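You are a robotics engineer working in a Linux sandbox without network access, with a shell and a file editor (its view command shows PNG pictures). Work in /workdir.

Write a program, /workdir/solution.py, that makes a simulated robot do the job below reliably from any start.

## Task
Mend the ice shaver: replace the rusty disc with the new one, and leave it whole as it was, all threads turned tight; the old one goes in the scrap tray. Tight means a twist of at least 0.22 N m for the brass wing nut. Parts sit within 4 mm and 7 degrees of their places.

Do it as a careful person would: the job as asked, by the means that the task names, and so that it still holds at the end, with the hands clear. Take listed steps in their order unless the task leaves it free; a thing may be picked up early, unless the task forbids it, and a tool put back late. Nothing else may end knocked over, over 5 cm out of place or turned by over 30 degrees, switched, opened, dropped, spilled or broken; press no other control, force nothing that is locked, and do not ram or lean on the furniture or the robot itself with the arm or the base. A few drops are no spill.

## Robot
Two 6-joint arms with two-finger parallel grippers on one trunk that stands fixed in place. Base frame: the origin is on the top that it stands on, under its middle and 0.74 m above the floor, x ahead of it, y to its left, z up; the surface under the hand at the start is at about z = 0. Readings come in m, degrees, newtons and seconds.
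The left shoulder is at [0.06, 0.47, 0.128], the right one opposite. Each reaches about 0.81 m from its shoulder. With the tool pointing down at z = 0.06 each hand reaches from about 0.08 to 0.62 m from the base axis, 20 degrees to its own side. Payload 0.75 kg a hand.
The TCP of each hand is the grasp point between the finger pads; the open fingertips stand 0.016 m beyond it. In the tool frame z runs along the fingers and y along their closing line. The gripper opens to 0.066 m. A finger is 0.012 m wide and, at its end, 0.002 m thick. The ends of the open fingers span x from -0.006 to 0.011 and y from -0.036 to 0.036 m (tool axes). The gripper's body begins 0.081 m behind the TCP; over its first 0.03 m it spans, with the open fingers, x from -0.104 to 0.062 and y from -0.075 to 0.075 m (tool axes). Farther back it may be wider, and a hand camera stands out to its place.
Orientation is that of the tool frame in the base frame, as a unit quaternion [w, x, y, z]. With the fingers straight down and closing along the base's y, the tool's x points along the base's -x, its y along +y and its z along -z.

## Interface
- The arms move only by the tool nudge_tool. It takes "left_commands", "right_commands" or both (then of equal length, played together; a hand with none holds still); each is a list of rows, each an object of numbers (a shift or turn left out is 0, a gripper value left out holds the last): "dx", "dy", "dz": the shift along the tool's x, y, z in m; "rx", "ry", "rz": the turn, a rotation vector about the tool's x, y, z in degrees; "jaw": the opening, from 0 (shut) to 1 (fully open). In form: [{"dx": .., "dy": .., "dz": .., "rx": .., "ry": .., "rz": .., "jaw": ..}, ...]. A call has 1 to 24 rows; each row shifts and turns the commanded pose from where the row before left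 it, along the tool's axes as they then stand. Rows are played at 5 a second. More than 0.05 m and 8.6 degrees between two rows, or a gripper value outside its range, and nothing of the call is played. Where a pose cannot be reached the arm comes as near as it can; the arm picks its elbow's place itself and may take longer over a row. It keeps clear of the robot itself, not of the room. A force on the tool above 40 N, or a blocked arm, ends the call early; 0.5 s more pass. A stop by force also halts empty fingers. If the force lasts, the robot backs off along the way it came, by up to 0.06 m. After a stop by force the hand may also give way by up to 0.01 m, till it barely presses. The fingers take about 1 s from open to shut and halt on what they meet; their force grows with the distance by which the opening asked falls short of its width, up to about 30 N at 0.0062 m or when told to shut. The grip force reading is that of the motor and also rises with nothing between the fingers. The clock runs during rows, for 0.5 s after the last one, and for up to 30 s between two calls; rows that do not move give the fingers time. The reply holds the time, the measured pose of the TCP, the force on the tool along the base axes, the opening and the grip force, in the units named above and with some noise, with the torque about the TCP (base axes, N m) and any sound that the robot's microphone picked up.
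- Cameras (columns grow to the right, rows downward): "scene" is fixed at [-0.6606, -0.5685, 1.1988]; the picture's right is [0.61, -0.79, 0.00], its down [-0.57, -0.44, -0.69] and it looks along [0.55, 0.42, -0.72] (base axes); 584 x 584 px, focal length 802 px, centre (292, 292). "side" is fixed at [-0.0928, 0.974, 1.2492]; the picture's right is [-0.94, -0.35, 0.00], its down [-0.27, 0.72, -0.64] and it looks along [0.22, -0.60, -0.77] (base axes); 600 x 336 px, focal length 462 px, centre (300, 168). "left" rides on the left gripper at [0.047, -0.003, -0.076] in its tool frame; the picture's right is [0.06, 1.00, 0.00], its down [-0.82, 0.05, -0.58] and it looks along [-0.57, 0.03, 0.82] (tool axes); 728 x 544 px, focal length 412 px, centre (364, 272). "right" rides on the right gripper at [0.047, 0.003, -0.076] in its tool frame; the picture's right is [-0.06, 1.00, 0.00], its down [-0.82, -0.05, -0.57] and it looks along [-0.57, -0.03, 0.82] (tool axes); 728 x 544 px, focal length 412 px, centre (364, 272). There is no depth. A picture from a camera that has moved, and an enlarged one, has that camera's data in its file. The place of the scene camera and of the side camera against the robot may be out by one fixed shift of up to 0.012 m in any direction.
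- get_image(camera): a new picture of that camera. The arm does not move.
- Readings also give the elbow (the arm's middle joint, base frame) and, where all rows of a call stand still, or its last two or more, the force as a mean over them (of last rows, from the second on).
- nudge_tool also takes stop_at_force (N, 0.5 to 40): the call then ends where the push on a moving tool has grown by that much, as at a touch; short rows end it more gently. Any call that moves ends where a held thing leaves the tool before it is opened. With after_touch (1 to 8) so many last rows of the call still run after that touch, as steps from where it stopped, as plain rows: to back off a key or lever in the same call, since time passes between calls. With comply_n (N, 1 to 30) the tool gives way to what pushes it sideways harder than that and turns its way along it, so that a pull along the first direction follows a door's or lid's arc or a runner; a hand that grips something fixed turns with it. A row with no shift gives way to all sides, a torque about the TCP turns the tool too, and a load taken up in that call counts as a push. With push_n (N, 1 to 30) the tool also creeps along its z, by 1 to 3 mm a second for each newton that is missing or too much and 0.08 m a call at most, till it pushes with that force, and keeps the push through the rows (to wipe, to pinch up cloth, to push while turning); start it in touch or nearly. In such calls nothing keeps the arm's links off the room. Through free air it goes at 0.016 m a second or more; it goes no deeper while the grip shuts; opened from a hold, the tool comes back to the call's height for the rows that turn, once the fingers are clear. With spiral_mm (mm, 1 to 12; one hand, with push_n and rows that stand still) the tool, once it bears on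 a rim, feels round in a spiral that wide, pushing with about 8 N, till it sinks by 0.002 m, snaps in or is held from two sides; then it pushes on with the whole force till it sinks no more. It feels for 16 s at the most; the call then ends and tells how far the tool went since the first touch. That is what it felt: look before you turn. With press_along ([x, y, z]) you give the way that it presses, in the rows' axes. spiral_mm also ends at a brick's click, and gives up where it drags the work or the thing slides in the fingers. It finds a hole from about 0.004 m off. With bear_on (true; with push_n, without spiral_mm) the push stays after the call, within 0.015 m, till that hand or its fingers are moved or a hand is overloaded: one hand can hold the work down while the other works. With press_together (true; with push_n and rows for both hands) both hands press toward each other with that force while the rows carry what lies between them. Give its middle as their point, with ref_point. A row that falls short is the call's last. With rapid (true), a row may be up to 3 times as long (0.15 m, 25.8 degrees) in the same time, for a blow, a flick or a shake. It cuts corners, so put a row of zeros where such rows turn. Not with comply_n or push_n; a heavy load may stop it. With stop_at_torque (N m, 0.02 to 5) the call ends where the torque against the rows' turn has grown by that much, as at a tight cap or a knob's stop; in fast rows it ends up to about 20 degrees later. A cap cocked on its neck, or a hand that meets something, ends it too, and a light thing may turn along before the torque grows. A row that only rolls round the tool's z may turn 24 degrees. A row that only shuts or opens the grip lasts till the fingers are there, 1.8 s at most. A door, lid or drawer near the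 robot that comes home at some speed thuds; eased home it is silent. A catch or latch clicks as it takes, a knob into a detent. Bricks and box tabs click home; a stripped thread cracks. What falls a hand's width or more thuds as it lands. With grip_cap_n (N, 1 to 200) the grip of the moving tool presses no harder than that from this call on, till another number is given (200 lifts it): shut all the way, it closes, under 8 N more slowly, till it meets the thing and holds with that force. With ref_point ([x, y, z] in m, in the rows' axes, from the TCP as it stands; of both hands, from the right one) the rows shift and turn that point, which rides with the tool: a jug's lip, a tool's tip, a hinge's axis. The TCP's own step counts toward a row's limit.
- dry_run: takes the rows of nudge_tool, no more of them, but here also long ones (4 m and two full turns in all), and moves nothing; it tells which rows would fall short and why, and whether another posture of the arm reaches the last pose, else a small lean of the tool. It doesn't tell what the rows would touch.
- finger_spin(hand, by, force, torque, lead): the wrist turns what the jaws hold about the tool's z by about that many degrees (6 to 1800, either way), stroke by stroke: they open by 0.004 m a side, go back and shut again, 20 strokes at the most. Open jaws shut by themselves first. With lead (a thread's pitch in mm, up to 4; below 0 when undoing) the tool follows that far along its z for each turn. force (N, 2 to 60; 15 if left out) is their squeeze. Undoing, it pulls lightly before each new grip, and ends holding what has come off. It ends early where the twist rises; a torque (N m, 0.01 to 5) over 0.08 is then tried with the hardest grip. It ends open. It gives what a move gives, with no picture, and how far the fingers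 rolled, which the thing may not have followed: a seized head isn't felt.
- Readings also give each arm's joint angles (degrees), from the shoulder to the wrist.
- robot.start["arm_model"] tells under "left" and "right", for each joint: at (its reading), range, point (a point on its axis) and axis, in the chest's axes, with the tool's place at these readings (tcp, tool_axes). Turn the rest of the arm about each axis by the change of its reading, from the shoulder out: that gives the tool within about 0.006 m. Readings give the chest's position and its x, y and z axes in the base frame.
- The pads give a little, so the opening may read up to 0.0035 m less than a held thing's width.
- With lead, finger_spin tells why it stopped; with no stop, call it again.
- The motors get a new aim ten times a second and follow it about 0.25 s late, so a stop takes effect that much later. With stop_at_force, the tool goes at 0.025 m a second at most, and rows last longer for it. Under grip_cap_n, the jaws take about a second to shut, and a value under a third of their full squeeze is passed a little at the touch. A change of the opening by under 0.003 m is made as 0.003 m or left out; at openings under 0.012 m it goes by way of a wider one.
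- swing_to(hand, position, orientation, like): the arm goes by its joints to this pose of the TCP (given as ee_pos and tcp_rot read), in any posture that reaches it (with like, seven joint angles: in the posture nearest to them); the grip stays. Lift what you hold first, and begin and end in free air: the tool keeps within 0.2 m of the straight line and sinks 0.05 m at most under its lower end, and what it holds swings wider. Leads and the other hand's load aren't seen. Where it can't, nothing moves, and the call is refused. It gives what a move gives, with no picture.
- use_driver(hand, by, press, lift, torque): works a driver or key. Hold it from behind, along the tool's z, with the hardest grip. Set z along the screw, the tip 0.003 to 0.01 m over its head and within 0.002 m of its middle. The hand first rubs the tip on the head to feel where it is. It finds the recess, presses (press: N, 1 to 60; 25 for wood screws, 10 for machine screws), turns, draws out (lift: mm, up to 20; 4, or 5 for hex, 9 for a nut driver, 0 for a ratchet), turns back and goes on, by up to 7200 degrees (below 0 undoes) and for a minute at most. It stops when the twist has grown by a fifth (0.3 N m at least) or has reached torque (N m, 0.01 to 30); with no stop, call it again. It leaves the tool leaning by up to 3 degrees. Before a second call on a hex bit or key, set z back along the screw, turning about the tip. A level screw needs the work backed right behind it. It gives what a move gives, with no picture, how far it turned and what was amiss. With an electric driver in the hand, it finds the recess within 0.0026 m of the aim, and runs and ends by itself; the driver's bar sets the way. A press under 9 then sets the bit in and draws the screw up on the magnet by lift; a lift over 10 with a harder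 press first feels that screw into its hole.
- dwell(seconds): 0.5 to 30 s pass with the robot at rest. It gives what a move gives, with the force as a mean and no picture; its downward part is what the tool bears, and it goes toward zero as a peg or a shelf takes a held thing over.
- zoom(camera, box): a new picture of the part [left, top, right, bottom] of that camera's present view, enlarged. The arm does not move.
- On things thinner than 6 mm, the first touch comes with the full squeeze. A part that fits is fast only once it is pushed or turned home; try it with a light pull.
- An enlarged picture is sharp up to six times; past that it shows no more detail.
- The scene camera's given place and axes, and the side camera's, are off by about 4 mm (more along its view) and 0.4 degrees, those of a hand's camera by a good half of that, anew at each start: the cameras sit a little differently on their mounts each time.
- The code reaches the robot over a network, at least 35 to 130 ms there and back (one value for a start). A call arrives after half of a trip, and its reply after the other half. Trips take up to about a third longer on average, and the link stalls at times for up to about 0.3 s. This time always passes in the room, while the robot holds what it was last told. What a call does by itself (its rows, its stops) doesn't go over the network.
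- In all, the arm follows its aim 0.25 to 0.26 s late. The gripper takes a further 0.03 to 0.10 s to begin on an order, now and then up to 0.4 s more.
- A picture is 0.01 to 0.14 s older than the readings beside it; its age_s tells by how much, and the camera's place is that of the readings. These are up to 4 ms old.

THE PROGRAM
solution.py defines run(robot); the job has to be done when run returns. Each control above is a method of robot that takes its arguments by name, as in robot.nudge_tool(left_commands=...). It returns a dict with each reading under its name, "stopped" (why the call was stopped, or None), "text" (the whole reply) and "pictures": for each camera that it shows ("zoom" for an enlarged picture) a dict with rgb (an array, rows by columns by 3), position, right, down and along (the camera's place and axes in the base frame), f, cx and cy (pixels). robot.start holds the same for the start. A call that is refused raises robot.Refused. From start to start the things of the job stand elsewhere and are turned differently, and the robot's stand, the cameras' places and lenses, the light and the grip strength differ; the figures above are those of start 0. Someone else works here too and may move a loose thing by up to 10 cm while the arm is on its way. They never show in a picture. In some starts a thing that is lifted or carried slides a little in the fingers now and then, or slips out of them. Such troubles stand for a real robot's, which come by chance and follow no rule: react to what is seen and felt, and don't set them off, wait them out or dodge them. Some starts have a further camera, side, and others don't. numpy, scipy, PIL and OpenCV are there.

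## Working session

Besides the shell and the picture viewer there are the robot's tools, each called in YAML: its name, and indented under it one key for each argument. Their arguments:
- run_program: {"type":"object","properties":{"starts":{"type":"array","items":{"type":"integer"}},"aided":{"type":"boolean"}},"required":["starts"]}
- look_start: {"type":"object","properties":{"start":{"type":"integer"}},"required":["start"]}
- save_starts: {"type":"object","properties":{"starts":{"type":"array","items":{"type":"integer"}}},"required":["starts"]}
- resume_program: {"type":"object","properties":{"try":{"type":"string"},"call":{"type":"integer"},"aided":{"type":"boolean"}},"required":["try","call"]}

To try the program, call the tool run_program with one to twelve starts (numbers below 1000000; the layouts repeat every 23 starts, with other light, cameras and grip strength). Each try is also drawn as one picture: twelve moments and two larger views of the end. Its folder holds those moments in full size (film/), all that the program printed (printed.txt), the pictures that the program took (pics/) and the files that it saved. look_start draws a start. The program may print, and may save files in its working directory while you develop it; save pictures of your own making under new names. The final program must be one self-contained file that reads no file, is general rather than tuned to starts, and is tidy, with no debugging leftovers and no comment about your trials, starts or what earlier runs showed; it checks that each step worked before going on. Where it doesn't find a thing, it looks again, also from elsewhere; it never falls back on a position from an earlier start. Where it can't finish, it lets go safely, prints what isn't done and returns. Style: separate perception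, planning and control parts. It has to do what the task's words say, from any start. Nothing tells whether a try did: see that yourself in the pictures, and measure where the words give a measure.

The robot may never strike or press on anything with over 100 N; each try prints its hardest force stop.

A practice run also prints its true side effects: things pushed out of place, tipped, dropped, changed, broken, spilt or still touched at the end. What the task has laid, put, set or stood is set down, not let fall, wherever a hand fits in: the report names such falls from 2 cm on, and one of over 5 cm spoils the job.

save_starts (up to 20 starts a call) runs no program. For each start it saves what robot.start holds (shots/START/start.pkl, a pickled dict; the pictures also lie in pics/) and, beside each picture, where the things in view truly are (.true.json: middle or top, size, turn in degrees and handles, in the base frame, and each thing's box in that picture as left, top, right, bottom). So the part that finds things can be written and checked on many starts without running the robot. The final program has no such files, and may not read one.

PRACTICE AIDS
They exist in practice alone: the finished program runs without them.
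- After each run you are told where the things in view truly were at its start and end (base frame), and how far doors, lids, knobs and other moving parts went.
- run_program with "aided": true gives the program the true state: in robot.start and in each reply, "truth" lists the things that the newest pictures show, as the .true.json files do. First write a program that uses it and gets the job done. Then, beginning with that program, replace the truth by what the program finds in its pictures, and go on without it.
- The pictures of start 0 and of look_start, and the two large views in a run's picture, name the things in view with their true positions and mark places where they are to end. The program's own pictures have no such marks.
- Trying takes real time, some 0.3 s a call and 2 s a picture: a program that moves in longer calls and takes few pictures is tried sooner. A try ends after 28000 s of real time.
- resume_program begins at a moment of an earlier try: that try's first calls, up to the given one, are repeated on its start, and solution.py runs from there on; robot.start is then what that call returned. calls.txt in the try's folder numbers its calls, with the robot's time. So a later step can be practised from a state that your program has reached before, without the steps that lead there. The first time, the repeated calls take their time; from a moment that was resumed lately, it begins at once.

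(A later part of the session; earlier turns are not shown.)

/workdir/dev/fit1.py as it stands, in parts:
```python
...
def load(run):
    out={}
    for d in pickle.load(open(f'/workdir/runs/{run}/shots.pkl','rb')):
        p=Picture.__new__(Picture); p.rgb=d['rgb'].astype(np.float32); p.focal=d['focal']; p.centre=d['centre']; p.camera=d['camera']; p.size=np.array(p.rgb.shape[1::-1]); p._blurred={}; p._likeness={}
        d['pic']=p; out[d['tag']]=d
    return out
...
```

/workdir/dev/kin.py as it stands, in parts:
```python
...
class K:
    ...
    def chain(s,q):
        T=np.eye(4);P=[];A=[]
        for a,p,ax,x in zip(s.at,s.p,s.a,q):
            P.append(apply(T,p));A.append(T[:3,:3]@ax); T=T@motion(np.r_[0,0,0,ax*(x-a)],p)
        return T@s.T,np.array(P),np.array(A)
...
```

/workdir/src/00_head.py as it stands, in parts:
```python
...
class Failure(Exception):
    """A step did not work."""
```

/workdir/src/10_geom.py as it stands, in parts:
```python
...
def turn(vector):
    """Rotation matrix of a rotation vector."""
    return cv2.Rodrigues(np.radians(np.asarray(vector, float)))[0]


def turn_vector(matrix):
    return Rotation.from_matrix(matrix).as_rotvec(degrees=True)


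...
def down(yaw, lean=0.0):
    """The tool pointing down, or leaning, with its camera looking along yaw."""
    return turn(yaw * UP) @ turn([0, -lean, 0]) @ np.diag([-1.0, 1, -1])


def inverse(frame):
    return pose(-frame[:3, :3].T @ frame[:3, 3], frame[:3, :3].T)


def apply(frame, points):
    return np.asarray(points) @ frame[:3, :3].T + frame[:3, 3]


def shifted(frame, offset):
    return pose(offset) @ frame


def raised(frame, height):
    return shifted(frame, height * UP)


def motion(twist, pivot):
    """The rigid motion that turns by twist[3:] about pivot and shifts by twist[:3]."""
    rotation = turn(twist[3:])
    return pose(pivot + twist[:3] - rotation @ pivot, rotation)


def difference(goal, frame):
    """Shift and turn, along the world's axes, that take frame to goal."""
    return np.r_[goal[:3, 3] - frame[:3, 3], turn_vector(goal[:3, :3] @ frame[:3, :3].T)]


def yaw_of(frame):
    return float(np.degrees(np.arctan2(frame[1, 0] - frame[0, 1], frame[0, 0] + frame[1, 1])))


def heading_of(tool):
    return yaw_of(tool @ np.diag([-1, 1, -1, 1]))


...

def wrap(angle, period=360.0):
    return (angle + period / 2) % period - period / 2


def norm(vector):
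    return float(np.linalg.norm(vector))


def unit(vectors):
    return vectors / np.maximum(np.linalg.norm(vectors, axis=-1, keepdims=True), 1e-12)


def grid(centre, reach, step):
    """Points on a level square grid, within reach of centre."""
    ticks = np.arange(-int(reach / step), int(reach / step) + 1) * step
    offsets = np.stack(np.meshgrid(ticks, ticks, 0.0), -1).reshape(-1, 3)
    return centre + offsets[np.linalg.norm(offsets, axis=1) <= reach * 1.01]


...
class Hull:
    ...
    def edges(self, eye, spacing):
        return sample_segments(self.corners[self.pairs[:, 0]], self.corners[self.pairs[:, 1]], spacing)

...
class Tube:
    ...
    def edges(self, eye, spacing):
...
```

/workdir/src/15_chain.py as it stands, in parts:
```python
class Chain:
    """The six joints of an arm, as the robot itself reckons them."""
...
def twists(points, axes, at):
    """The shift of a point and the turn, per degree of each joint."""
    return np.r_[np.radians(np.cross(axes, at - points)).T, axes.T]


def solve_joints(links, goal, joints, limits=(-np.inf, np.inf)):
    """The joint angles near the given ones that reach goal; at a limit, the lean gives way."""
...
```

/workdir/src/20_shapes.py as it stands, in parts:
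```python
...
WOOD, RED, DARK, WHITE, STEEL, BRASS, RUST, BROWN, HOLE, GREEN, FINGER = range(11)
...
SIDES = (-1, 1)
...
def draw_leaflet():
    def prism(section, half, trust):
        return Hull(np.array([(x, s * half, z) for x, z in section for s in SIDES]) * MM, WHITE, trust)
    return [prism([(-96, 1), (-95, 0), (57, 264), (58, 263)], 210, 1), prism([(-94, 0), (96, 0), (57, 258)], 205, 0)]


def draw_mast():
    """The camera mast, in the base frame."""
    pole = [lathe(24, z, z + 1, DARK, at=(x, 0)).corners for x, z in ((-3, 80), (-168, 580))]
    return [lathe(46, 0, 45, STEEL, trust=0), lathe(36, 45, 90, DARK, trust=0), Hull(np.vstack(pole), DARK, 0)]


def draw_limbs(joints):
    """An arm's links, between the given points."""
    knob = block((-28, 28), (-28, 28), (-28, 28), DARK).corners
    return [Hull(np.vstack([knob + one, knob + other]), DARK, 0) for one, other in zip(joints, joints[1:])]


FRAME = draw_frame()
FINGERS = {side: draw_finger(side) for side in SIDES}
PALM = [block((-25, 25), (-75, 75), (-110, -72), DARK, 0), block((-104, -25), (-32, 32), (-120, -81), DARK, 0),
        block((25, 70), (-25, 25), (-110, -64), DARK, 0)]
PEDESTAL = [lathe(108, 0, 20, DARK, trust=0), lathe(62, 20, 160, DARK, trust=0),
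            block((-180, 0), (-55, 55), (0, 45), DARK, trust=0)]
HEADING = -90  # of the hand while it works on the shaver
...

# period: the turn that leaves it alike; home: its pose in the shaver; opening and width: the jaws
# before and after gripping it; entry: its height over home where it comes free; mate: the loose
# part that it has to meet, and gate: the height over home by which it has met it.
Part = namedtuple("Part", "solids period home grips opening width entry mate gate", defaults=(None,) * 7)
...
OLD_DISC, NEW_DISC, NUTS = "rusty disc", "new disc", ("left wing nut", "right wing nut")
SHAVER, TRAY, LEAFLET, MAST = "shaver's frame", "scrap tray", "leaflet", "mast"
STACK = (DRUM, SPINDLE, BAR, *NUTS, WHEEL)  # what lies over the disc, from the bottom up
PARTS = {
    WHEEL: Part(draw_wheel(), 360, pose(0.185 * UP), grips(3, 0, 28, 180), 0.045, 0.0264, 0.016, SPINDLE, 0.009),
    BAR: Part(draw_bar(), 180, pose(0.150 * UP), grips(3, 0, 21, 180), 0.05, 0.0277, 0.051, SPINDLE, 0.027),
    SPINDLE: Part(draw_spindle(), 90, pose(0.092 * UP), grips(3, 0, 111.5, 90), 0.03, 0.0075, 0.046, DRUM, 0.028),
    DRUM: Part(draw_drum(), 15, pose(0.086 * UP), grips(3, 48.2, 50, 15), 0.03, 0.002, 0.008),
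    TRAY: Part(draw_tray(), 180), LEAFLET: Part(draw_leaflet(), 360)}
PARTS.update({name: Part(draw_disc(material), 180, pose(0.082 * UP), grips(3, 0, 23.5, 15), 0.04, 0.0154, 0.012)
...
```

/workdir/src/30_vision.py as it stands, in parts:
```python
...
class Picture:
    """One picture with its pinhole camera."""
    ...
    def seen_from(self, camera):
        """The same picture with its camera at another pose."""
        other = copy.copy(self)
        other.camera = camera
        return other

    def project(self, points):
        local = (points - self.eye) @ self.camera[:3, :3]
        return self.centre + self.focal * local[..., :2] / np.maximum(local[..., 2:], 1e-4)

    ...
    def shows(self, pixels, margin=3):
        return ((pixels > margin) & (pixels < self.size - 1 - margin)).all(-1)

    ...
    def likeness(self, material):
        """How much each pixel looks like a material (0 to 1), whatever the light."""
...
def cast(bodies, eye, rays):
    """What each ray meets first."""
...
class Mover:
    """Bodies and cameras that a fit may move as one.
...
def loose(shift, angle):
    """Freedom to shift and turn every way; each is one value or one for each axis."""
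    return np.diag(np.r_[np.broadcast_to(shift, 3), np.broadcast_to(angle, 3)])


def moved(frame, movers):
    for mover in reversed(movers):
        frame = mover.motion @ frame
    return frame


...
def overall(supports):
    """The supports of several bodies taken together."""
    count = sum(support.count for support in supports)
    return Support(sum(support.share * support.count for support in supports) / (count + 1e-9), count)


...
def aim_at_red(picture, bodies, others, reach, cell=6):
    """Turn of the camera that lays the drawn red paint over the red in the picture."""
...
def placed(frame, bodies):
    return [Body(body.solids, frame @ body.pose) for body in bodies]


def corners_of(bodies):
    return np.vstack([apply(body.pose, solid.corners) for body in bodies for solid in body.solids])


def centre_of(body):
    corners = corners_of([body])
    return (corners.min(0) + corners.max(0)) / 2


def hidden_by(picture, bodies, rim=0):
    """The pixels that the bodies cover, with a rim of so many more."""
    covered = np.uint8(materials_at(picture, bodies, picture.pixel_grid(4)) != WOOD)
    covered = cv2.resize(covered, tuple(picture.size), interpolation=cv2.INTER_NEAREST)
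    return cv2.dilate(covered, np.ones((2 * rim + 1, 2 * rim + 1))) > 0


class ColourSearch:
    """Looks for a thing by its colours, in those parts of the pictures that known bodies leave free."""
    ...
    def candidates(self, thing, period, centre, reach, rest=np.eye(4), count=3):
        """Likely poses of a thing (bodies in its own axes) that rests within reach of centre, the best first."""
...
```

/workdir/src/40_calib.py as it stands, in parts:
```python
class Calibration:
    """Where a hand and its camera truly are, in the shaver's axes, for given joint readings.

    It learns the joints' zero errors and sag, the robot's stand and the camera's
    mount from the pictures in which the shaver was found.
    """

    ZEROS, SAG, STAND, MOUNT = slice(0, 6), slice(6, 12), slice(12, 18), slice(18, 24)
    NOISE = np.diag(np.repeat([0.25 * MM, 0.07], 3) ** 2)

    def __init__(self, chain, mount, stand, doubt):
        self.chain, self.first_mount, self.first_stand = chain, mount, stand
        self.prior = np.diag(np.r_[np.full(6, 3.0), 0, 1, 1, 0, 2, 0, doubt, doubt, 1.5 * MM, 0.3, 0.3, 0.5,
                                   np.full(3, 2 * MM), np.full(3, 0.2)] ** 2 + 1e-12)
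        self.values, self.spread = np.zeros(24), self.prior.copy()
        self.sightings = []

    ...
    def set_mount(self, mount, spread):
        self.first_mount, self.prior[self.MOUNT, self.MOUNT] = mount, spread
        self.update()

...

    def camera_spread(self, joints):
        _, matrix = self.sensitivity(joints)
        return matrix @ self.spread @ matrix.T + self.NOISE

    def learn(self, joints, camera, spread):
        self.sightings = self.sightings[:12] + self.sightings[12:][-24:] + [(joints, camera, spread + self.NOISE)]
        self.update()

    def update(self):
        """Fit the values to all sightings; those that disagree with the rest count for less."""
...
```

```bash
cd /workdir; python3 - <<'E'
p='src/20_shapes.py'; s=open(p).read()
s=s.replace("LEAFLET: Part(draw_leaflet(), 360)","LEAFLET: Part(draw_leaflet(), 90)")
s=s.replace("""# period: the turn that leaves it alike; home: its pose in the shaver; opening and width: the jaws
# before and after gripping it; entry: its height over home where it comes free; mate: the loose
# part that it has to meet, and gate: the height over home by which it has met it.""",
"""# period: the span of turns in which it looks different (the leaflet faces the robot); home: its pose in
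# the shaver; opening and width: the jaws before and after gripping it; entry: its height over home where
# it comes free; mate: the loose part that it has to meet, and gate: the height by which it has met it.""")
open(p,'w').write(s)
p='src/10_geom.py'; s=open(p).read()
s=s.replace('''def wrap(angle''','''def position(frame):
    return frame[:3, 3]


def height_of(frame):
    return float(frame[2, 3])


def wrap(angle''')
open(p,'w').write(s)
E
cat > src/45_bench.py <<'E'


CELL, CELLS = 4 * MM, 225
FLOOR = np.stack(np.meshgrid(*[np.arange(-CELLS, CELLS + 1) * CELL] * 2, 0.0, indexing="ij"), -1)[:, :, 0]


def cells(points):
    """Index into a map of the table."""
    index = np.clip(np.round(points[..., :2] / CELL).astype(int) + CELLS, 0, 2 * CELLS)
    return index[..., 0], index[..., 1]


def whole_shaver(frame):
    bodies = {name: Body(PARTS[name].solids, frame @ PARTS[name].home) for name in (OLD_DISC, *STACK)}
    return {SHAVER: Body(FRAME, frame), **bodies}


def over_shaver(frame):
    return height_of(frame) > 0.06 and norm(frame[:2, 3]) < 0.11


class Bench:
    """What is known of the table and the things on it, in the shaver's axes."""

    def __init__(self):
        self.bodies = {MAST: Body(draw_mast(), pose())}
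        self.unsure = {NEW_DISC, TRAY}
        self.bare = np.zeros(FLOOR.shape[:2], bool)

    def put(self, name, frame):
        self.bodies[name] = Body(PARTS[name].solids, frame)

    def pose(self, name):
        return self.bodies[name].pose

    def in_shaver(self, name):
        return name in self.bodies and over_shaver(self.pose(name))

    def note_ground(self, picture, known):
        """Record where a picture shows bare table."""
        pixels = picture.project(FLOOR)
        shown = picture.shows(pixels) & (picture.eye[2] > 0.5 * np.linalg.norm(FLOOR - picture.eye, axis=2))
        columns, rows = np.round(pixels[shown]).astype(int).T
        self.bare[shown] = np.where(hidden_by(picture, known, rim=8)[rows, columns], self.bare[shown],
                                    picture.likeness(WOOD)[rows, columns] > 0.3)


class Eyes:
    """Takes pictures, and keeps the bench and the arms' calibration up to date with them."""

    ENOUGH = 0.5  # share of a thing's edges that a picture has to show
    RESTING = loose((0.01, 0.01, 2 * MM), (0.5, 0.5, 10))
    SEATED = loose((1.5 * MM, 1.5 * MM, 0.7 * MM), (0.7, 0.7, 3))
    HANDLED = loose(2 * MM, (2, 2, 6))

    def __init__(self, link, bench):
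        self.link, self.bench = link, bench
        self.fixed = {name: Picture(data).camera for name, data in link.start["pictures"].items()
                      if name not in ("left", "right")}
        self.watcher = None

    def scene(self):
        scene = dict(self.bench.bodies)
        for arm in self.link.arms:
            scene.update(arm.bodies())
        return scene

    def overview(self):
        """New pictures of the fixed cameras."""
        return [Picture(self.link.picture(name), camera) for name, camera in self.fixed.items()]

    def note_ground(self, pictures):
        for picture in pictures:
            self.bench.note_ground(picture, self.scene().values())

    def convincing(self, support):
        return support.share > self.ENOUGH and support.count > 10

    def find_shaver(self, pictures):
        """Look for the shaver in the base frame; once it is found, change over to its axes."""
        search = ColourSearch(pictures, self.scene().values())
        for _, frame in search.candidates(whole_shaver(pose()).values(), 180, np.array([0.2, 0, 0]), 0.55):
            bodies = whole_shaver(frame)
            whole = Mover(position(frame), loose((0.02, 0.02, 0), (0, 0, 8)), bodies)
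            cameras = [Mover(picture.eye, loose(8 * MM, 0.4), pictures=[picture]) for picture in pictures]
            support = overall(fit(pictures, {**self.scene(), **bodies}, list(bodies), [whole, *cameras], 10).values())
            if self.convincing(support):
                stand = inverse(whole.motion @ frame)
                self.fixed = {name: stand @ mover.motion @ camera
                              for (name, camera), mover in zip(self.fixed.items(), cameras)}
                self.bench.bodies = {MAST: Body(draw_mast(), stand), **whole_shaver(pose())}
                for arm in self.link.arms:
                    arm.calibration.first_stand = stand
                return True
        return False

    def sight_fingers(self, arm):
        """Learn from the fingers where the camera sits on the hand."""
        picture, scene, calibration = arm.picture(), arm.bodies(), arm.calibration
        axes = np.kron(np.eye(2), arm.tool[:3, :3])
        freedom = np.linalg.cholesky(calibration.prior[calibration.MOUNT, calibration.MOUNT])
        camera = Mover(picture.eye, axes @ freedom, pictures=[picture])
        fingers = [(arm.side, side) for side in SIDES]
        if not self.convincing(overall(fit([picture], scene, fingers, [camera], 24).values())):
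            return False
        calibration.set_mount(inverse(arm.tool) @ camera.motion @ picture.camera, axes.T @ camera.spread @ axes)
        return True

    def sight_shaver(self, arm):
        """Learn from the shaver where a hand truly is, though it may be far from where it is thought to be."""
        picture, own, scene = arm.picture(), arm.bodies(), self.scene()
        names = [SHAVER] + [name for name in PARTS if self.bench.in_shaver(name)]
        guesses = [np.eye(4)]
        if len(arm.calibration.sightings) < 4:
            guesses.append(aim_at_red(picture, [scene[name] for name in names], own.values(), 150))
        results = []
        for shift in guesses:
            for freedom, reach in ((loose(0.015, 3), 16), (loose(0.005, 1), 8)):
                view = picture.seen_from(shift @ picture.camera)
                camera = Mover(view.eye, freedom, own, [view])
                hand = dict(zip(own, placed(shift, own.values())))
                support = overall(fit([view], {**scene, **hand}, names, [camera], reach).values())
                shift = camera.motion @ shift
            results.append((support, shift @ picture.camera, camera.spread))
        support, camera, spread = max(results, key=lambda result: result[0].share)
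        if support.share > 0.6:
            arm.calibration.learn(arm.joints, camera, spread)
        return support.share > 0.6

    def match(self, pictures, name, guesses, freedom, reach):
        """The pose of a thing that fits the pictures best, from several guesses, and its support."""
        scene, results = self.scene(), []
        for guess in guesses:
            scene[name] = Body(PARTS[name].solids, guess)
            mover = Mover(centre_of(scene[name]), freedom, [name])
            support = fit(pictures, scene, [name], [mover], reach)[name]
            results.append((mover.motion @ guess, support))
        return max(results, key=lambda result: result[1].share)

    def spot(self, pictures, name, centre, reach):
        """Look for a thing on the table, within reach of centre."""
        part, results = PARTS[name], []
        search = ColourSearch(pictures, [body for other, body in self.scene().items() if other != name])
        for _, guess in search.candidates([Body(part.solids, pose())], part.period, centre, reach):
            results.append(self.match(pictures, name, [guess], self.RESTING, 16))
        if not results:
            return False
        frame, _ = max(results, key=lambda result: result[1].share)
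        guesses = [pose(position(frame) * [1, 1, 0], yaw=yaw_of(frame) + yaw)
                   for yaw in wrap(np.arange(0, part.period, 15), part.period)]
        frame, support = self.match(pictures, name, guesses, self.RESTING, 8)
        if self.convincing(support):
            self.bench.put(name, frame)
        return self.convincing(support)

    def locate(self, arm, name):
        """Measure a thing on the table from close by; False if the hand's camera does not show it."""
        picture, frame = arm.picture(), self.bench.pose(name)
        level = pose(position(frame) * [1, 1, 0], yaw=yaw_of(frame))
        frame, support = self.match([picture], name, [level], self.RESTING, 12)
        if self.convincing(support) and name not in self.bench.unsure:
            self.bench.put(name, frame)
        elif self.spot([picture], name, position(level), 0.13):
            self.bench.unsure.discard(name)
        else:
            self.bench.unsure.add(name)
        self.note_ground([picture])
        return name not in self.bench.unsure

    def rematch(self, pictures, name):
        """The pose of a part that may have slid or turned, or None."""
        guesses = [self.scene()[name].pose @ pose(yaw=yaw) for yaw in (0, -22, 22)]
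        frame, _ = self.match(pictures, name, guesses, 3 * self.HANDLED, 32)
        frame, support = self.match(pictures, name, [frame], self.HANDLED, 6)
        return frame if self.convincing(support) else None

    def check_load(self, arm):
        """Measure how a part lies in the fingers."""
        picture, name = arm.picture(), arm.load.name
        frame, support = self.match([picture], name, [arm.carried], self.HANDLED, 12)
        if not self.convincing(support):
            frame = self.rematch([picture], name)
        if frame is None:
            raise Failure(f"the {name} is not seen in the fingers")
        arm.take(name, frame)
        self.note_ground([picture])

    def measure(self, arm, name):
        """Measure a hand and the parts in and over the shaver, above all the named one, from two sides."""
        views = {arm: arm.picture()}
        if self.watcher:
            views[self.watcher] = self.watcher.picture(around=0.15 * UP, radius=0.115)
        scene = self.scene()
        parts = [other for other in PARTS if other in scene and over_shaver(scene[other].pose)]
        for reach in (10, 28):
            cameras = {hand: Mover(view.eye, loose(2 * MM, 0.3), hand.bodies(), [view]) for hand, view in views.items()}
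            movers = {other: Mover(centre_of(scene[other]), self.HANDLED if other == name else self.SEATED, [other])
                      for other in parts}
            supports = fit(list(views.values()), scene, [SHAVER, *parts], [*cameras.values(), *movers.values()], reach)
            if supports[SHAVER].share > 0.6:
                break
        if not self.convincing(supports[SHAVER]):
            raise Failure("the shaver is not seen")
        for hand, camera in cameras.items():
            views[hand] = views[hand].seen_from(camera.motion @ views[hand].camera)
            hand.sighted(views[hand].camera, camera.spread)
        for other in parts:
            frame = moved(scene[other].pose, [m for m in (cameras[arm], movers[other]) if other in m.bodies])
            if not self.convincing(supports[other]):
                frame = self.rematch(list(views.values()), name) if other == name else scene[other].pose
            if frame is None:
                raise Failure(f"the {name} is not seen at the shaver")
            if other in self.bench.bodies:
                self.bench.put(other, frame)
            else:
                arm.take(other, frame)
        return self.scene()[name].pose
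E
cat > src/50_plan.py <<'E'


# =============================================================================
# Planning
# =============================================================================

def skin(bodies, step):
    """Points on the upper side and along the edges of bodies."""
    points = []
    for body in bodies:
        middle = centre_of(body)
        eye = middle + 200 * UP
        rays = unit(grid(middle, norm((corners_of([body]).max(0) - middle)[:2]), step) - eye)
        hits = cast([body], eye, rays)
        points.append((eye + hits.distance[:, None] * rays)[hits.material != WOOD])
        points += [apply(body.pose, solid.edges(apply(inverse(body.pose), eye), step)[0]) for solid in body.solids]
    return np.vstack(points)


def underside(width, load=None):
    """Points on the lower side of a hand and of what it holds, in the tool's axes."""
    points = skin(hand_bodies(pose(UP), width, load).values(), 8 * MM) - UP
    points = points[np.argsort(-points[:, 2])]
    return points[np.unique(np.round(points[:, :2] / (6 * MM)), axis=0, return_index=True)[1]]


class Relief:
    """How high things stand over each spot of the table, with a margin round them."""

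    def __init__(self, bodies):
        points = skin(bodies, CELL)
        heights = np.full(FLOOR.shape[:2], -1, np.float32)
        np.maximum.at(heights, cells(points), points[:, 2])
        self.heights = cv2.dilate(heights, cv2.getStructuringElement(cv2.MORPH_ELLIPSE, (5, 5)))

    def gap(self, points, floor=-1.0):
        """How far the points could sink before they met something."""
        return float((points[:, 2] - np.maximum(floor, self.heights[cells(points)])).min())


class Planner:
    """Chooses routes, grips and places to lay things down."""

    HEADROOM = 0.025
    CRUISE = 0.10  # no loose part stands higher, wherever it may have been moved to
    REACH = 0.565

    def __init__(self, bench, arms):
        self.bench, self.arms = bench, arms

    def relief(self, arm, without=None):
        bodies = [body for name, body in self.bench.bodies.items() if name != without]
        bodies += [body for other in self.arms if other is not arm for body in other.bodies().values()]
        return Relief(bodies + [arm.bodies()[arm.side, "pedestal"]])

    def route(self, arm, goal):
        """Legs of joint angles that lead to a pose, clear over everything on the way."""
        relief, points = self.relief(arm), underside(arm.width, arm.load)
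        start, end = arm.joints, arm.posture_for(goal)
        line = np.linspace(start, end, int(np.abs(end - start).max() / 3) + 3)
        tools = [arm.links(joints)[0] for joints in line]
        distance = norm((goal - arm.tool)[:2, 3])
        floor = self.CRUISE if distance > 0.06 else 0.0
        options = []
        for bulge in (0, -0.05, 0.05, -0.1, 0.1):
            frames = [shifted(tool, bulge * np.sin(angle) * unit((position(tool) - arm.foot) * [1, 1, 0]))
                      for tool, angle in zip(tools, np.linspace(0, np.pi, len(tools)))]
            heights = np.array([height_of(frame) + max(0, self.HEADROOM - relief.gap(apply(frame, points), floor))
                                for frame in frames])
            heights = np.maximum(heights, np.maximum(np.r_[heights[1:], 0], np.r_[0, heights[:-1]]))
            heights = np.minimum(np.maximum.accumulate(heights), np.maximum.accumulate(heights[::-1])[::-1])
            frames = [raised(frame, height - height_of(frame)) for frame, height in zip(frames, heights)]
            path = [arm.joints_for(frame, joints) for frame, joints in zip(frames, line)]
            reached = [arm.links(joints)[0] for joints in path]
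            if min(relief.gap(apply(tool, points)) for tool in reached) > 0.4 * self.HEADROOM:
                lean = max(norm(difference(frame, tool)[3:]) for frame, tool in zip(frames, reached))
                options.append((lean, path))
                if lean < 3:
                    break
        if not options or min(lean for lean, _ in options) > 20:
            raise Failure("no clear way for the hand")
        _, path = min(options, key=lambda option: option[0])
        legs = [arm.path_between(start, path[0]), path, arm.path_between(path[-1], end)]
        return [leg for leg, before in zip(legs, (start, path[0], path[-1])) if np.abs(leg - before).max() > 0.3]

    def fits(self, arm, tool, relief, points):
        """Whether a hand has room at a pose, and can come straight down to it."""
        if relief.gap(apply(tool, points)) < 0.008:
            return False
        for goal in (tool, raised(tool, 0.05)):
            joints = arm.posture_for(goal)
            reached, points, _ = arm.links(joints)
            if norm(WEIGHTS * difference(goal, reached)) > 1.5 or abs(joints[5]) > 160:
                return False
            if relief.gap(np.linspace(points[2], points[4], 30)) < 0.06:
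                return False
        return True

    def grip_for(self, arm, name):
        """The best pose of the tool on a part, in the part's axes."""
        part = PARTS[name]
        if self.bench.in_shaver(name):
            return min(part.grips, key=lambda grip: abs(wrap(heading_of(self.bench.pose(name) @ grip) - HEADING)))
        relief, points = self.relief(arm, without=name), underside(part.opening)
        for grip in part.grips:
            if self.fits(arm, self.bench.pose(name) @ grip, relief, points):
                return grip
        raise Failure(f"no room to grip the {name}")

    def seat_for(self, arm):
        """Of the poses in which the held part is at home, the one that suits the hand best."""
        part = PARTS[arm.load.name]
        seats = [part.home @ pose(yaw=yaw) for yaw in range(0, 360, min(part.period, 180))]
        return min(seats, key=lambda seat: abs(wrap(heading_of(seat @ inverse(arm.load.pose)) - HEADING)))

    def room(self, arm, relief, taker):
        """For each spot of the table, how far it is from the nearest one that has to stay free."""
        name = arm.load.name
        free = self.bench.bare & (relief.heights < 0)
        berth = 0.045 * (corners_of([Body(PARTS[name].solids, pose())])[:, 2].max() > 0.06)
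        if name in STACK:
            free &= np.linalg.norm(FLOOR - self.arms[1].foot, axis=2) > self.REACH + 0.04 + berth
        if name != NEW_DISC and NEW_DISC in self.bench.bodies:
            free &= np.linalg.norm(FLOOR - position(self.bench.pose(NEW_DISC)), axis=2) > 0.06 + berth
        return cv2.distanceTransform(np.uint8(free), cv2.DIST_L2, 5) * CELL

    def parking(self, arm, taker=None):
        """A pose on the table for the held part, from where this hand or the taker can pick it up."""
        part, grip = PARTS[arm.load.name], inverse(arm.load.pose)
        relief, points = self.relief(arm), underside(part.opening)
        room = self.room(arm, relief, taker)
        footprint = np.unique(np.round(skin([Body(part.solids, pose())], CELL) * [1, 1, 0] / (2 * CELL)), axis=0) * 2 * CELL
        spots = grid(arm.foot, self.REACH, 3 * CELL)
        stretch = np.max([np.linalg.norm(spots - hand.foot, axis=1) for hand in (arm, taker or arm)], axis=0)
        keep = (room[cells(spots)] > 0.015) & (stretch < self.REACH)
        spots, stretch = spots[keep], stretch[keep]
        effort = np.linalg.norm(spots, axis=1) + 4 * np.maximum(0, stretch - 0.42) + 4 * np.maximum(0, 0.2 - stretch)
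        options = []
        for angle in range(-180, 180, 30):
            rest = pose(yaw=HEADING + angle - heading_of(grip))
            margin = room[cells(spots[:, None] + apply(rest, footprint))].min(1)
            costs = effort + 8 * np.maximum(0, 0.02 - margin) + 0.0004 * abs(angle)
            options += [(cost, spot, rest) for cost, spot in zip(costs[margin > 0], spots[margin > 0])]
        for _, spot, rest in sorted(options, key=lambda option: option[0]):
            if self.fits(arm, shifted(rest, spot) @ grip, relief, points):
                return shifted(rest, spot)
        raise Failure(f"no room on the table for the {arm.load.name}")

    def lookouts(self, arm):
        """Poses high over the table, from which a hand's camera sees what the arm can reach."""
        inward = -np.sign(arm.chain.points[0, 1])
        for bearing in (70, 25, -20, -65):
            for glance in (0, 60):
                spot = arm.foot + turn(inward * bearing * UP) @ [0.22, 0, 0.33]
                yield pose(spot, down(inward * (bearing + glance)))
E
cat > src/60_arm.py <<'E'


# =============================================================================
# Control
# =============================================================================

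OPENING = 0.066


class Link:
    """Passes calls on to the robot, and each new reading to both arms."""

    def __init__(self, robot):
        self.robot, self.start = robot, robot.start
        self.arms = [Arm(self, side) for side in ("left", "right")]

    def nudge(self, side, rows, **options):
        """Play rows; returns why they were stopped, or None."""
        try:
            reply = self.robot.nudge_tool(**{f"{side}_commands": rows}, **options)
        except self.robot.Refused as refusal:
            raise Failure(f"a move was refused: {refusal}") from refusal
        for arm in self.arms:
            arm.read(reply)
        return reply["stopped"]

    def picture(self, camera, box=None):
        if box is None:
            return self.robot.get_image(camera=camera)["pictures"][camera]
        return self.robot.zoom(camera=camera, box=[float(value) for value in box])["pictures"]["zoom"]


class Stopped(Failure):
    """The robot ended a move early."""


class Arm:
    """Moves one hand to true poses, making up for the joints' sag and friction.

    A joint stays put until its command leaves a dead band.  The arm keeps track of
    the middle and the half width of each band, and commands to its edge to move.
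    """

    def __init__(self, link, side):
        self.link, self.side = link, side
        self.chain = Chain(link.start["arm_model"][side], np.array(link.start["chest position"]))
        self.read(link.start)
        self.aim = self.joints
        mount = inverse(self.chain.tool(self.joints)) @ Picture(link.start["pictures"][side]).camera
        self.calibration = Calibration(self.chain, mount)
        self.anchor = np.eye(4)  # what the last sighting adds to the calibration, near where it was made
        self.middle, self.trend = np.zeros(6), np.zeros(6)
        self.band = np.array([0.16, 0.55, 0.36, 0.13, 0.2, 0.15])
        self.load = None

    def read(self, reply):
        """Take in a reply; the pose that it gives sharpens its rounded joint angles."""
        w, x, y, z = reply[f"{self.side}_tcp_rot"]
        reading = pose(reply[f"{self.side}_ee_pos"], Rotation.from_quat([x, y, z, w]).as_matrix())
        joints = np.array(reply[f"{self.side}_joint angles"])[Chain.JOINTS]
        tool, points, axes = self.chain.links(joints)
        matrix = WEIGHTS[:, None] * twists(points, axes, position(tool))
        miss = WEIGHTS * difference(reading, tool)
        self.joints = joints + np.linalg.solve(matrix.T @ matrix + np.eye(6), matrix.T @ miss)
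        self.width = reply[f"{self.side}_grip_width"]
        self.twist = reply[f"{self.side}_wrist_torque"][2]

    def links(self, joints):
        tool, points, axes = self.calibration.links(joints)
        return self.anchor @ tool, apply(self.anchor, points), axes @ self.anchor[:3, :3].T

    @property
    def tool(self):
        return self.anchor @ self.calibration.tool(self.joints)

    @property
    def foot(self):
        return apply(self.calibration.stand, self.chain.points[0] * [1, 1, 0])

    @property
    def carried(self):
        """The pose of the held part."""
        return self.tool @ self.load.pose

    def take(self, name, frame):
        self.load = Load(name, inverse(self.tool) @ frame)

    def bodies(self):
        tool, points, _ = self.links(self.joints)
        limbs = draw_limbs([points[1], points[2], points[4], apply(tool, [0, 0, -0.14])])
        bodies = hand_bodies(tool, self.width, self.load, self.side)
        return {**bodies, (self.side, "limbs"): Body(limbs, pose()),
                (self.side, "pedestal"): Body(PEDESTAL, pose(self.foot, self.calibration.stand[:3, :3]))}

    def sighted(self, camera, spread):
        """Take in where the hand's camera was found to be."""
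        self.calibration.learn(self.joints, camera, spread)
        self.anchor = camera @ inverse(self.calibration.camera(self.joints))

    def picture(self, around=None, radius=None):
        """A picture of the hand's camera, enlarged on a ball round a point if one is given."""
        whole = Picture(self.link.start["pictures"][self.side], self.tool @ self.calibration.mount)
        if around is None:
            return Picture(self.link.picture(self.side), whole.camera)
        half = np.clip(whole.focal * radius / norm(around - whole.eye) / whole.size[1], 0.09, 0.5) * whole.size
        middle = np.clip(whole.project(around), half, whole.size - half)
        return Picture(self.link.picture(self.side, np.r_[middle - half, middle + half]), whole.camera)

    def joints_for(self, goal, near):
        return solve_joints(self.links, goal, near, self.chain.limits)

    def posture_for(self, goal):
        """The joint angles for a pose anywhere, with the elbow up and the wrist's roll inside its range."""
        x, y, _ = (position(goal) - self.foot) @ self.calibration.stand[:3, :3]
        waist = -np.degrees(np.arctan2(y, x))
        joints = np.array([waist, 0, 90, 0, 90, heading_of(inverse(self.calibration.stand) @ goal) + waist])
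        joints = solve_joints(self.links, goal, joints, self.chain.limits + np.outer([-1, 1], [0, 0, 0, 0, 0, 360]))
        return self.joints_for(goal, np.r_[joints[:5], wrap(joints[5])])

    def path_between(self, start, end, step=0.03):
        """Joint angles that move the tool along a straight line."""
        first, last = (position(self.links(joints)[0]) for joints in (start, end))
        count = int(max(norm(last - first) / step, np.abs(end - start).max() / 6.5)) + 1
        line = zip(np.linspace(first, last, count + 1)[1:-1], np.linspace(start, end, count + 1)[1:-1])
        return np.array([self.joints_for(pose(spot, self.links(joints)[0][:3, :3]), joints) for spot, joints in line] + [end])

    def send(self, rows, aims, **options):
        """Play rows that lead to the given commands of the joints."""
        for first in range(0, len(rows), 24):
            stopped = self.link.nudge(self.side, rows[first:first + 24], **options)
            self.aim = self.joints if stopped else aims[:first + 24][-1]
            if stopped:
                raise Stopped(stopped)

    def play(self, aims):
        """Command a series of joint angles, in rows that the robot accepts."""
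        series = [self.aim]
        for aim in aims:
            step = difference(self.chain.tool(aim), self.chain.tool(series[-1]))
            count = int(max(norm(step[:3]) / 0.04, norm(step[3:]) / 7.5)) + 1
            series += list(np.linspace(series[-1], aim, count + 1)[1:])
        poses = [self.chain.tool(joints) for joints in series]
        steps = [inverse(before) @ after for before, after in zip(poses, poses[1:])]
        self.send([dict(zip(("dx", "dy", "dz", "rx", "ry", "rz"), map(float, np.r_[position(step), turn_vector(step[:3, :3])])))
                   for step in steps], series[1:])

    def follow(self, path, free=True):
        """Go along a path of joint angles; in free air, learn from where the joints come to rest."""
        before = self.joints
        steps = np.diff(np.vstack([before, path]), axis=0)
        trends = np.sign(steps) * (np.abs(steps) * len(path) > 0.05)
        aims = list(path + self.middle + trends * self.band)
        if len(path) > 1:
            aims.insert(0, before + self.middle + trends[0] * self.band)
        self.play(aims)
        trend = trends[-1]
        if free:
            lag = np.clip(path[-1] - self.joints, -2, 2) * (trend != 0)
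            if np.abs(path[-1] - before).max() > 3:
                self.middle = self.middle + 0.85 * lag
            else:
                turned_back = trend * self.trend < 0
                self.band = np.clip(self.band + 0.2 * turned_back * trend * lag, 0.05, 1.2)
                self.middle = self.middle + np.where(turned_back, 0.35, 0.6) * lag
        self.trend = np.where(trend != 0, trend, self.trend)

    def move(self, goal, step=0.03, free=True):
        """Go straight to a pose nearby."""
        self.follow(self.path_between(self.joints, self.joints_for(goal, self.joints), step), free)

    def settle(self, goal, across=0.6 * MM, along=1.0 * MM):
        """Correct the pose until it is within the given distances across and along the vertical."""
        for _ in range(10):
            miss = difference(goal, self.tool)
            if norm(miss[:2]) < across and abs(miss[2]) < along and norm(miss[3:]) < 0.7:
                return
            lean = miss[3:] * min(1, 0.25 / (norm(miss[3:]) + 1e-9))
            self.move(motion(np.r_[0, 0, 0, -lean], position(goal)) @ goal, step=0.01)
        if norm(difference(goal, self.tool)[:3]) > 3 * MM:
            raise Failure("the hand does not come to rest where it should")

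    def feel_to(self, goal, step):
        """Go straight up or down to a pose in short steps; False where something is in the way."""
        rise = height_of(goal) - height_of(self.tool)
        count = int(abs(rise) / step) + 1
        for left in np.linspace(rise, 0, count + 1)[1:]:
            before = height_of(self.tool)
            self.move(raised(goal, -left), free=False)
            lag, progress = np.sign(rise) * np.diff([height_of(goal) - left, height_of(self.tool), before]) * -1
            if lag > 2 * MM and progress < 0.4 * abs(rise) / count:
                return False
        return True

    def roll(self, angle, **options):
        """Turn the hand about its fingers, anticlockwise as seen from above."""
        count = int(abs(angle) / 22.6) + 1
        aims = np.linspace(self.aim, self.aim + [0, 0, 0, 0, 0, angle], count + 1)[1:]
        self.send([{"rz": float(-angle / count)}] * count, aims, **options)
        self.trend[5] = np.sign(angle)

    def relax(self):
        """Stop pushing: command the middle of each dead band."""
        self.play([self.joints + self.middle])

    def jaws(self, width):
        self.send([{"jaw": float(np.clip(width / OPENING, 0, 1))}], [self.aim])

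    def pause(self):
        self.send([{}], [self.aim])
E
python3 - <<'E'
p='/workdir/src/40_calib.py'; s=open(p).read()
s=s.replace("""    def __init__(self, chain, mount, stand, doubt):
        self.chain, self.first_mount, self.first_stand = chain, mount, stand
        self.prior = np.diag(np.r_[np.full(6, 3.0), 0, 1, 1, 0, 2, 0, doubt, doubt, 1.5 * MM, 0.3, 0.3, 0.5,
                                   np.full(3, 2 * MM), np.full(3, 0.2)] ** 2 + 1e-12)""",
"""    def __init__(self, chain, mount):
        self.chain, self.first_mount, self.first_stand = chain, mount, np.eye(4)
        self.prior = np.diag(np.r_[np.full(6, 3.0), 0, 1, 1, 0, 2, 0, 0.012, 0.012, 1.5 * MM, 0.3, 0.3, 0.7,
                                   np.full(3, 2.2 * MM), np.full(3, 0.15)] ** 2 + 1e-12)""")
s=s.replace("""        self.first_mount, self.prior[self.MOUNT, self.MOUNT] = mount, spread
        self.update()""","""        self.first_mount, self.values[self.MOUNT] = mount, 0
        self.prior[self.MOUNT, self.MOUNT] = spread + 0.5 * self.NOISE
        self.update()""")
a=s.index('    def camera_spread'); b=s.index('    def learn')
s=s[:a]+s[b:]
open(p,'w').write(s)
p='/workdir/src/45_bench.py'; s=open(p).read()
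s=s.replace('''def over_shaver(''','''Load = namedtuple("Load", "name pose")


def hand_bodies(tool, width, load, side=None):
    """A hand and what it holds."""
    bodies = {(side, finger): Body(FINGERS[finger], tool @ pose((0, finger * width / 2, 0))) for finger in SIDES}
    bodies[side, "palm"] = Body(PALM, tool)
    if load:
        bodies[load.name] = Body(PARTS[load.name].solids, tool @ load.pose)
    return bodies


def over_shaver(''')
open(p,'w').write(s)
E
```

```text
(no output)
```

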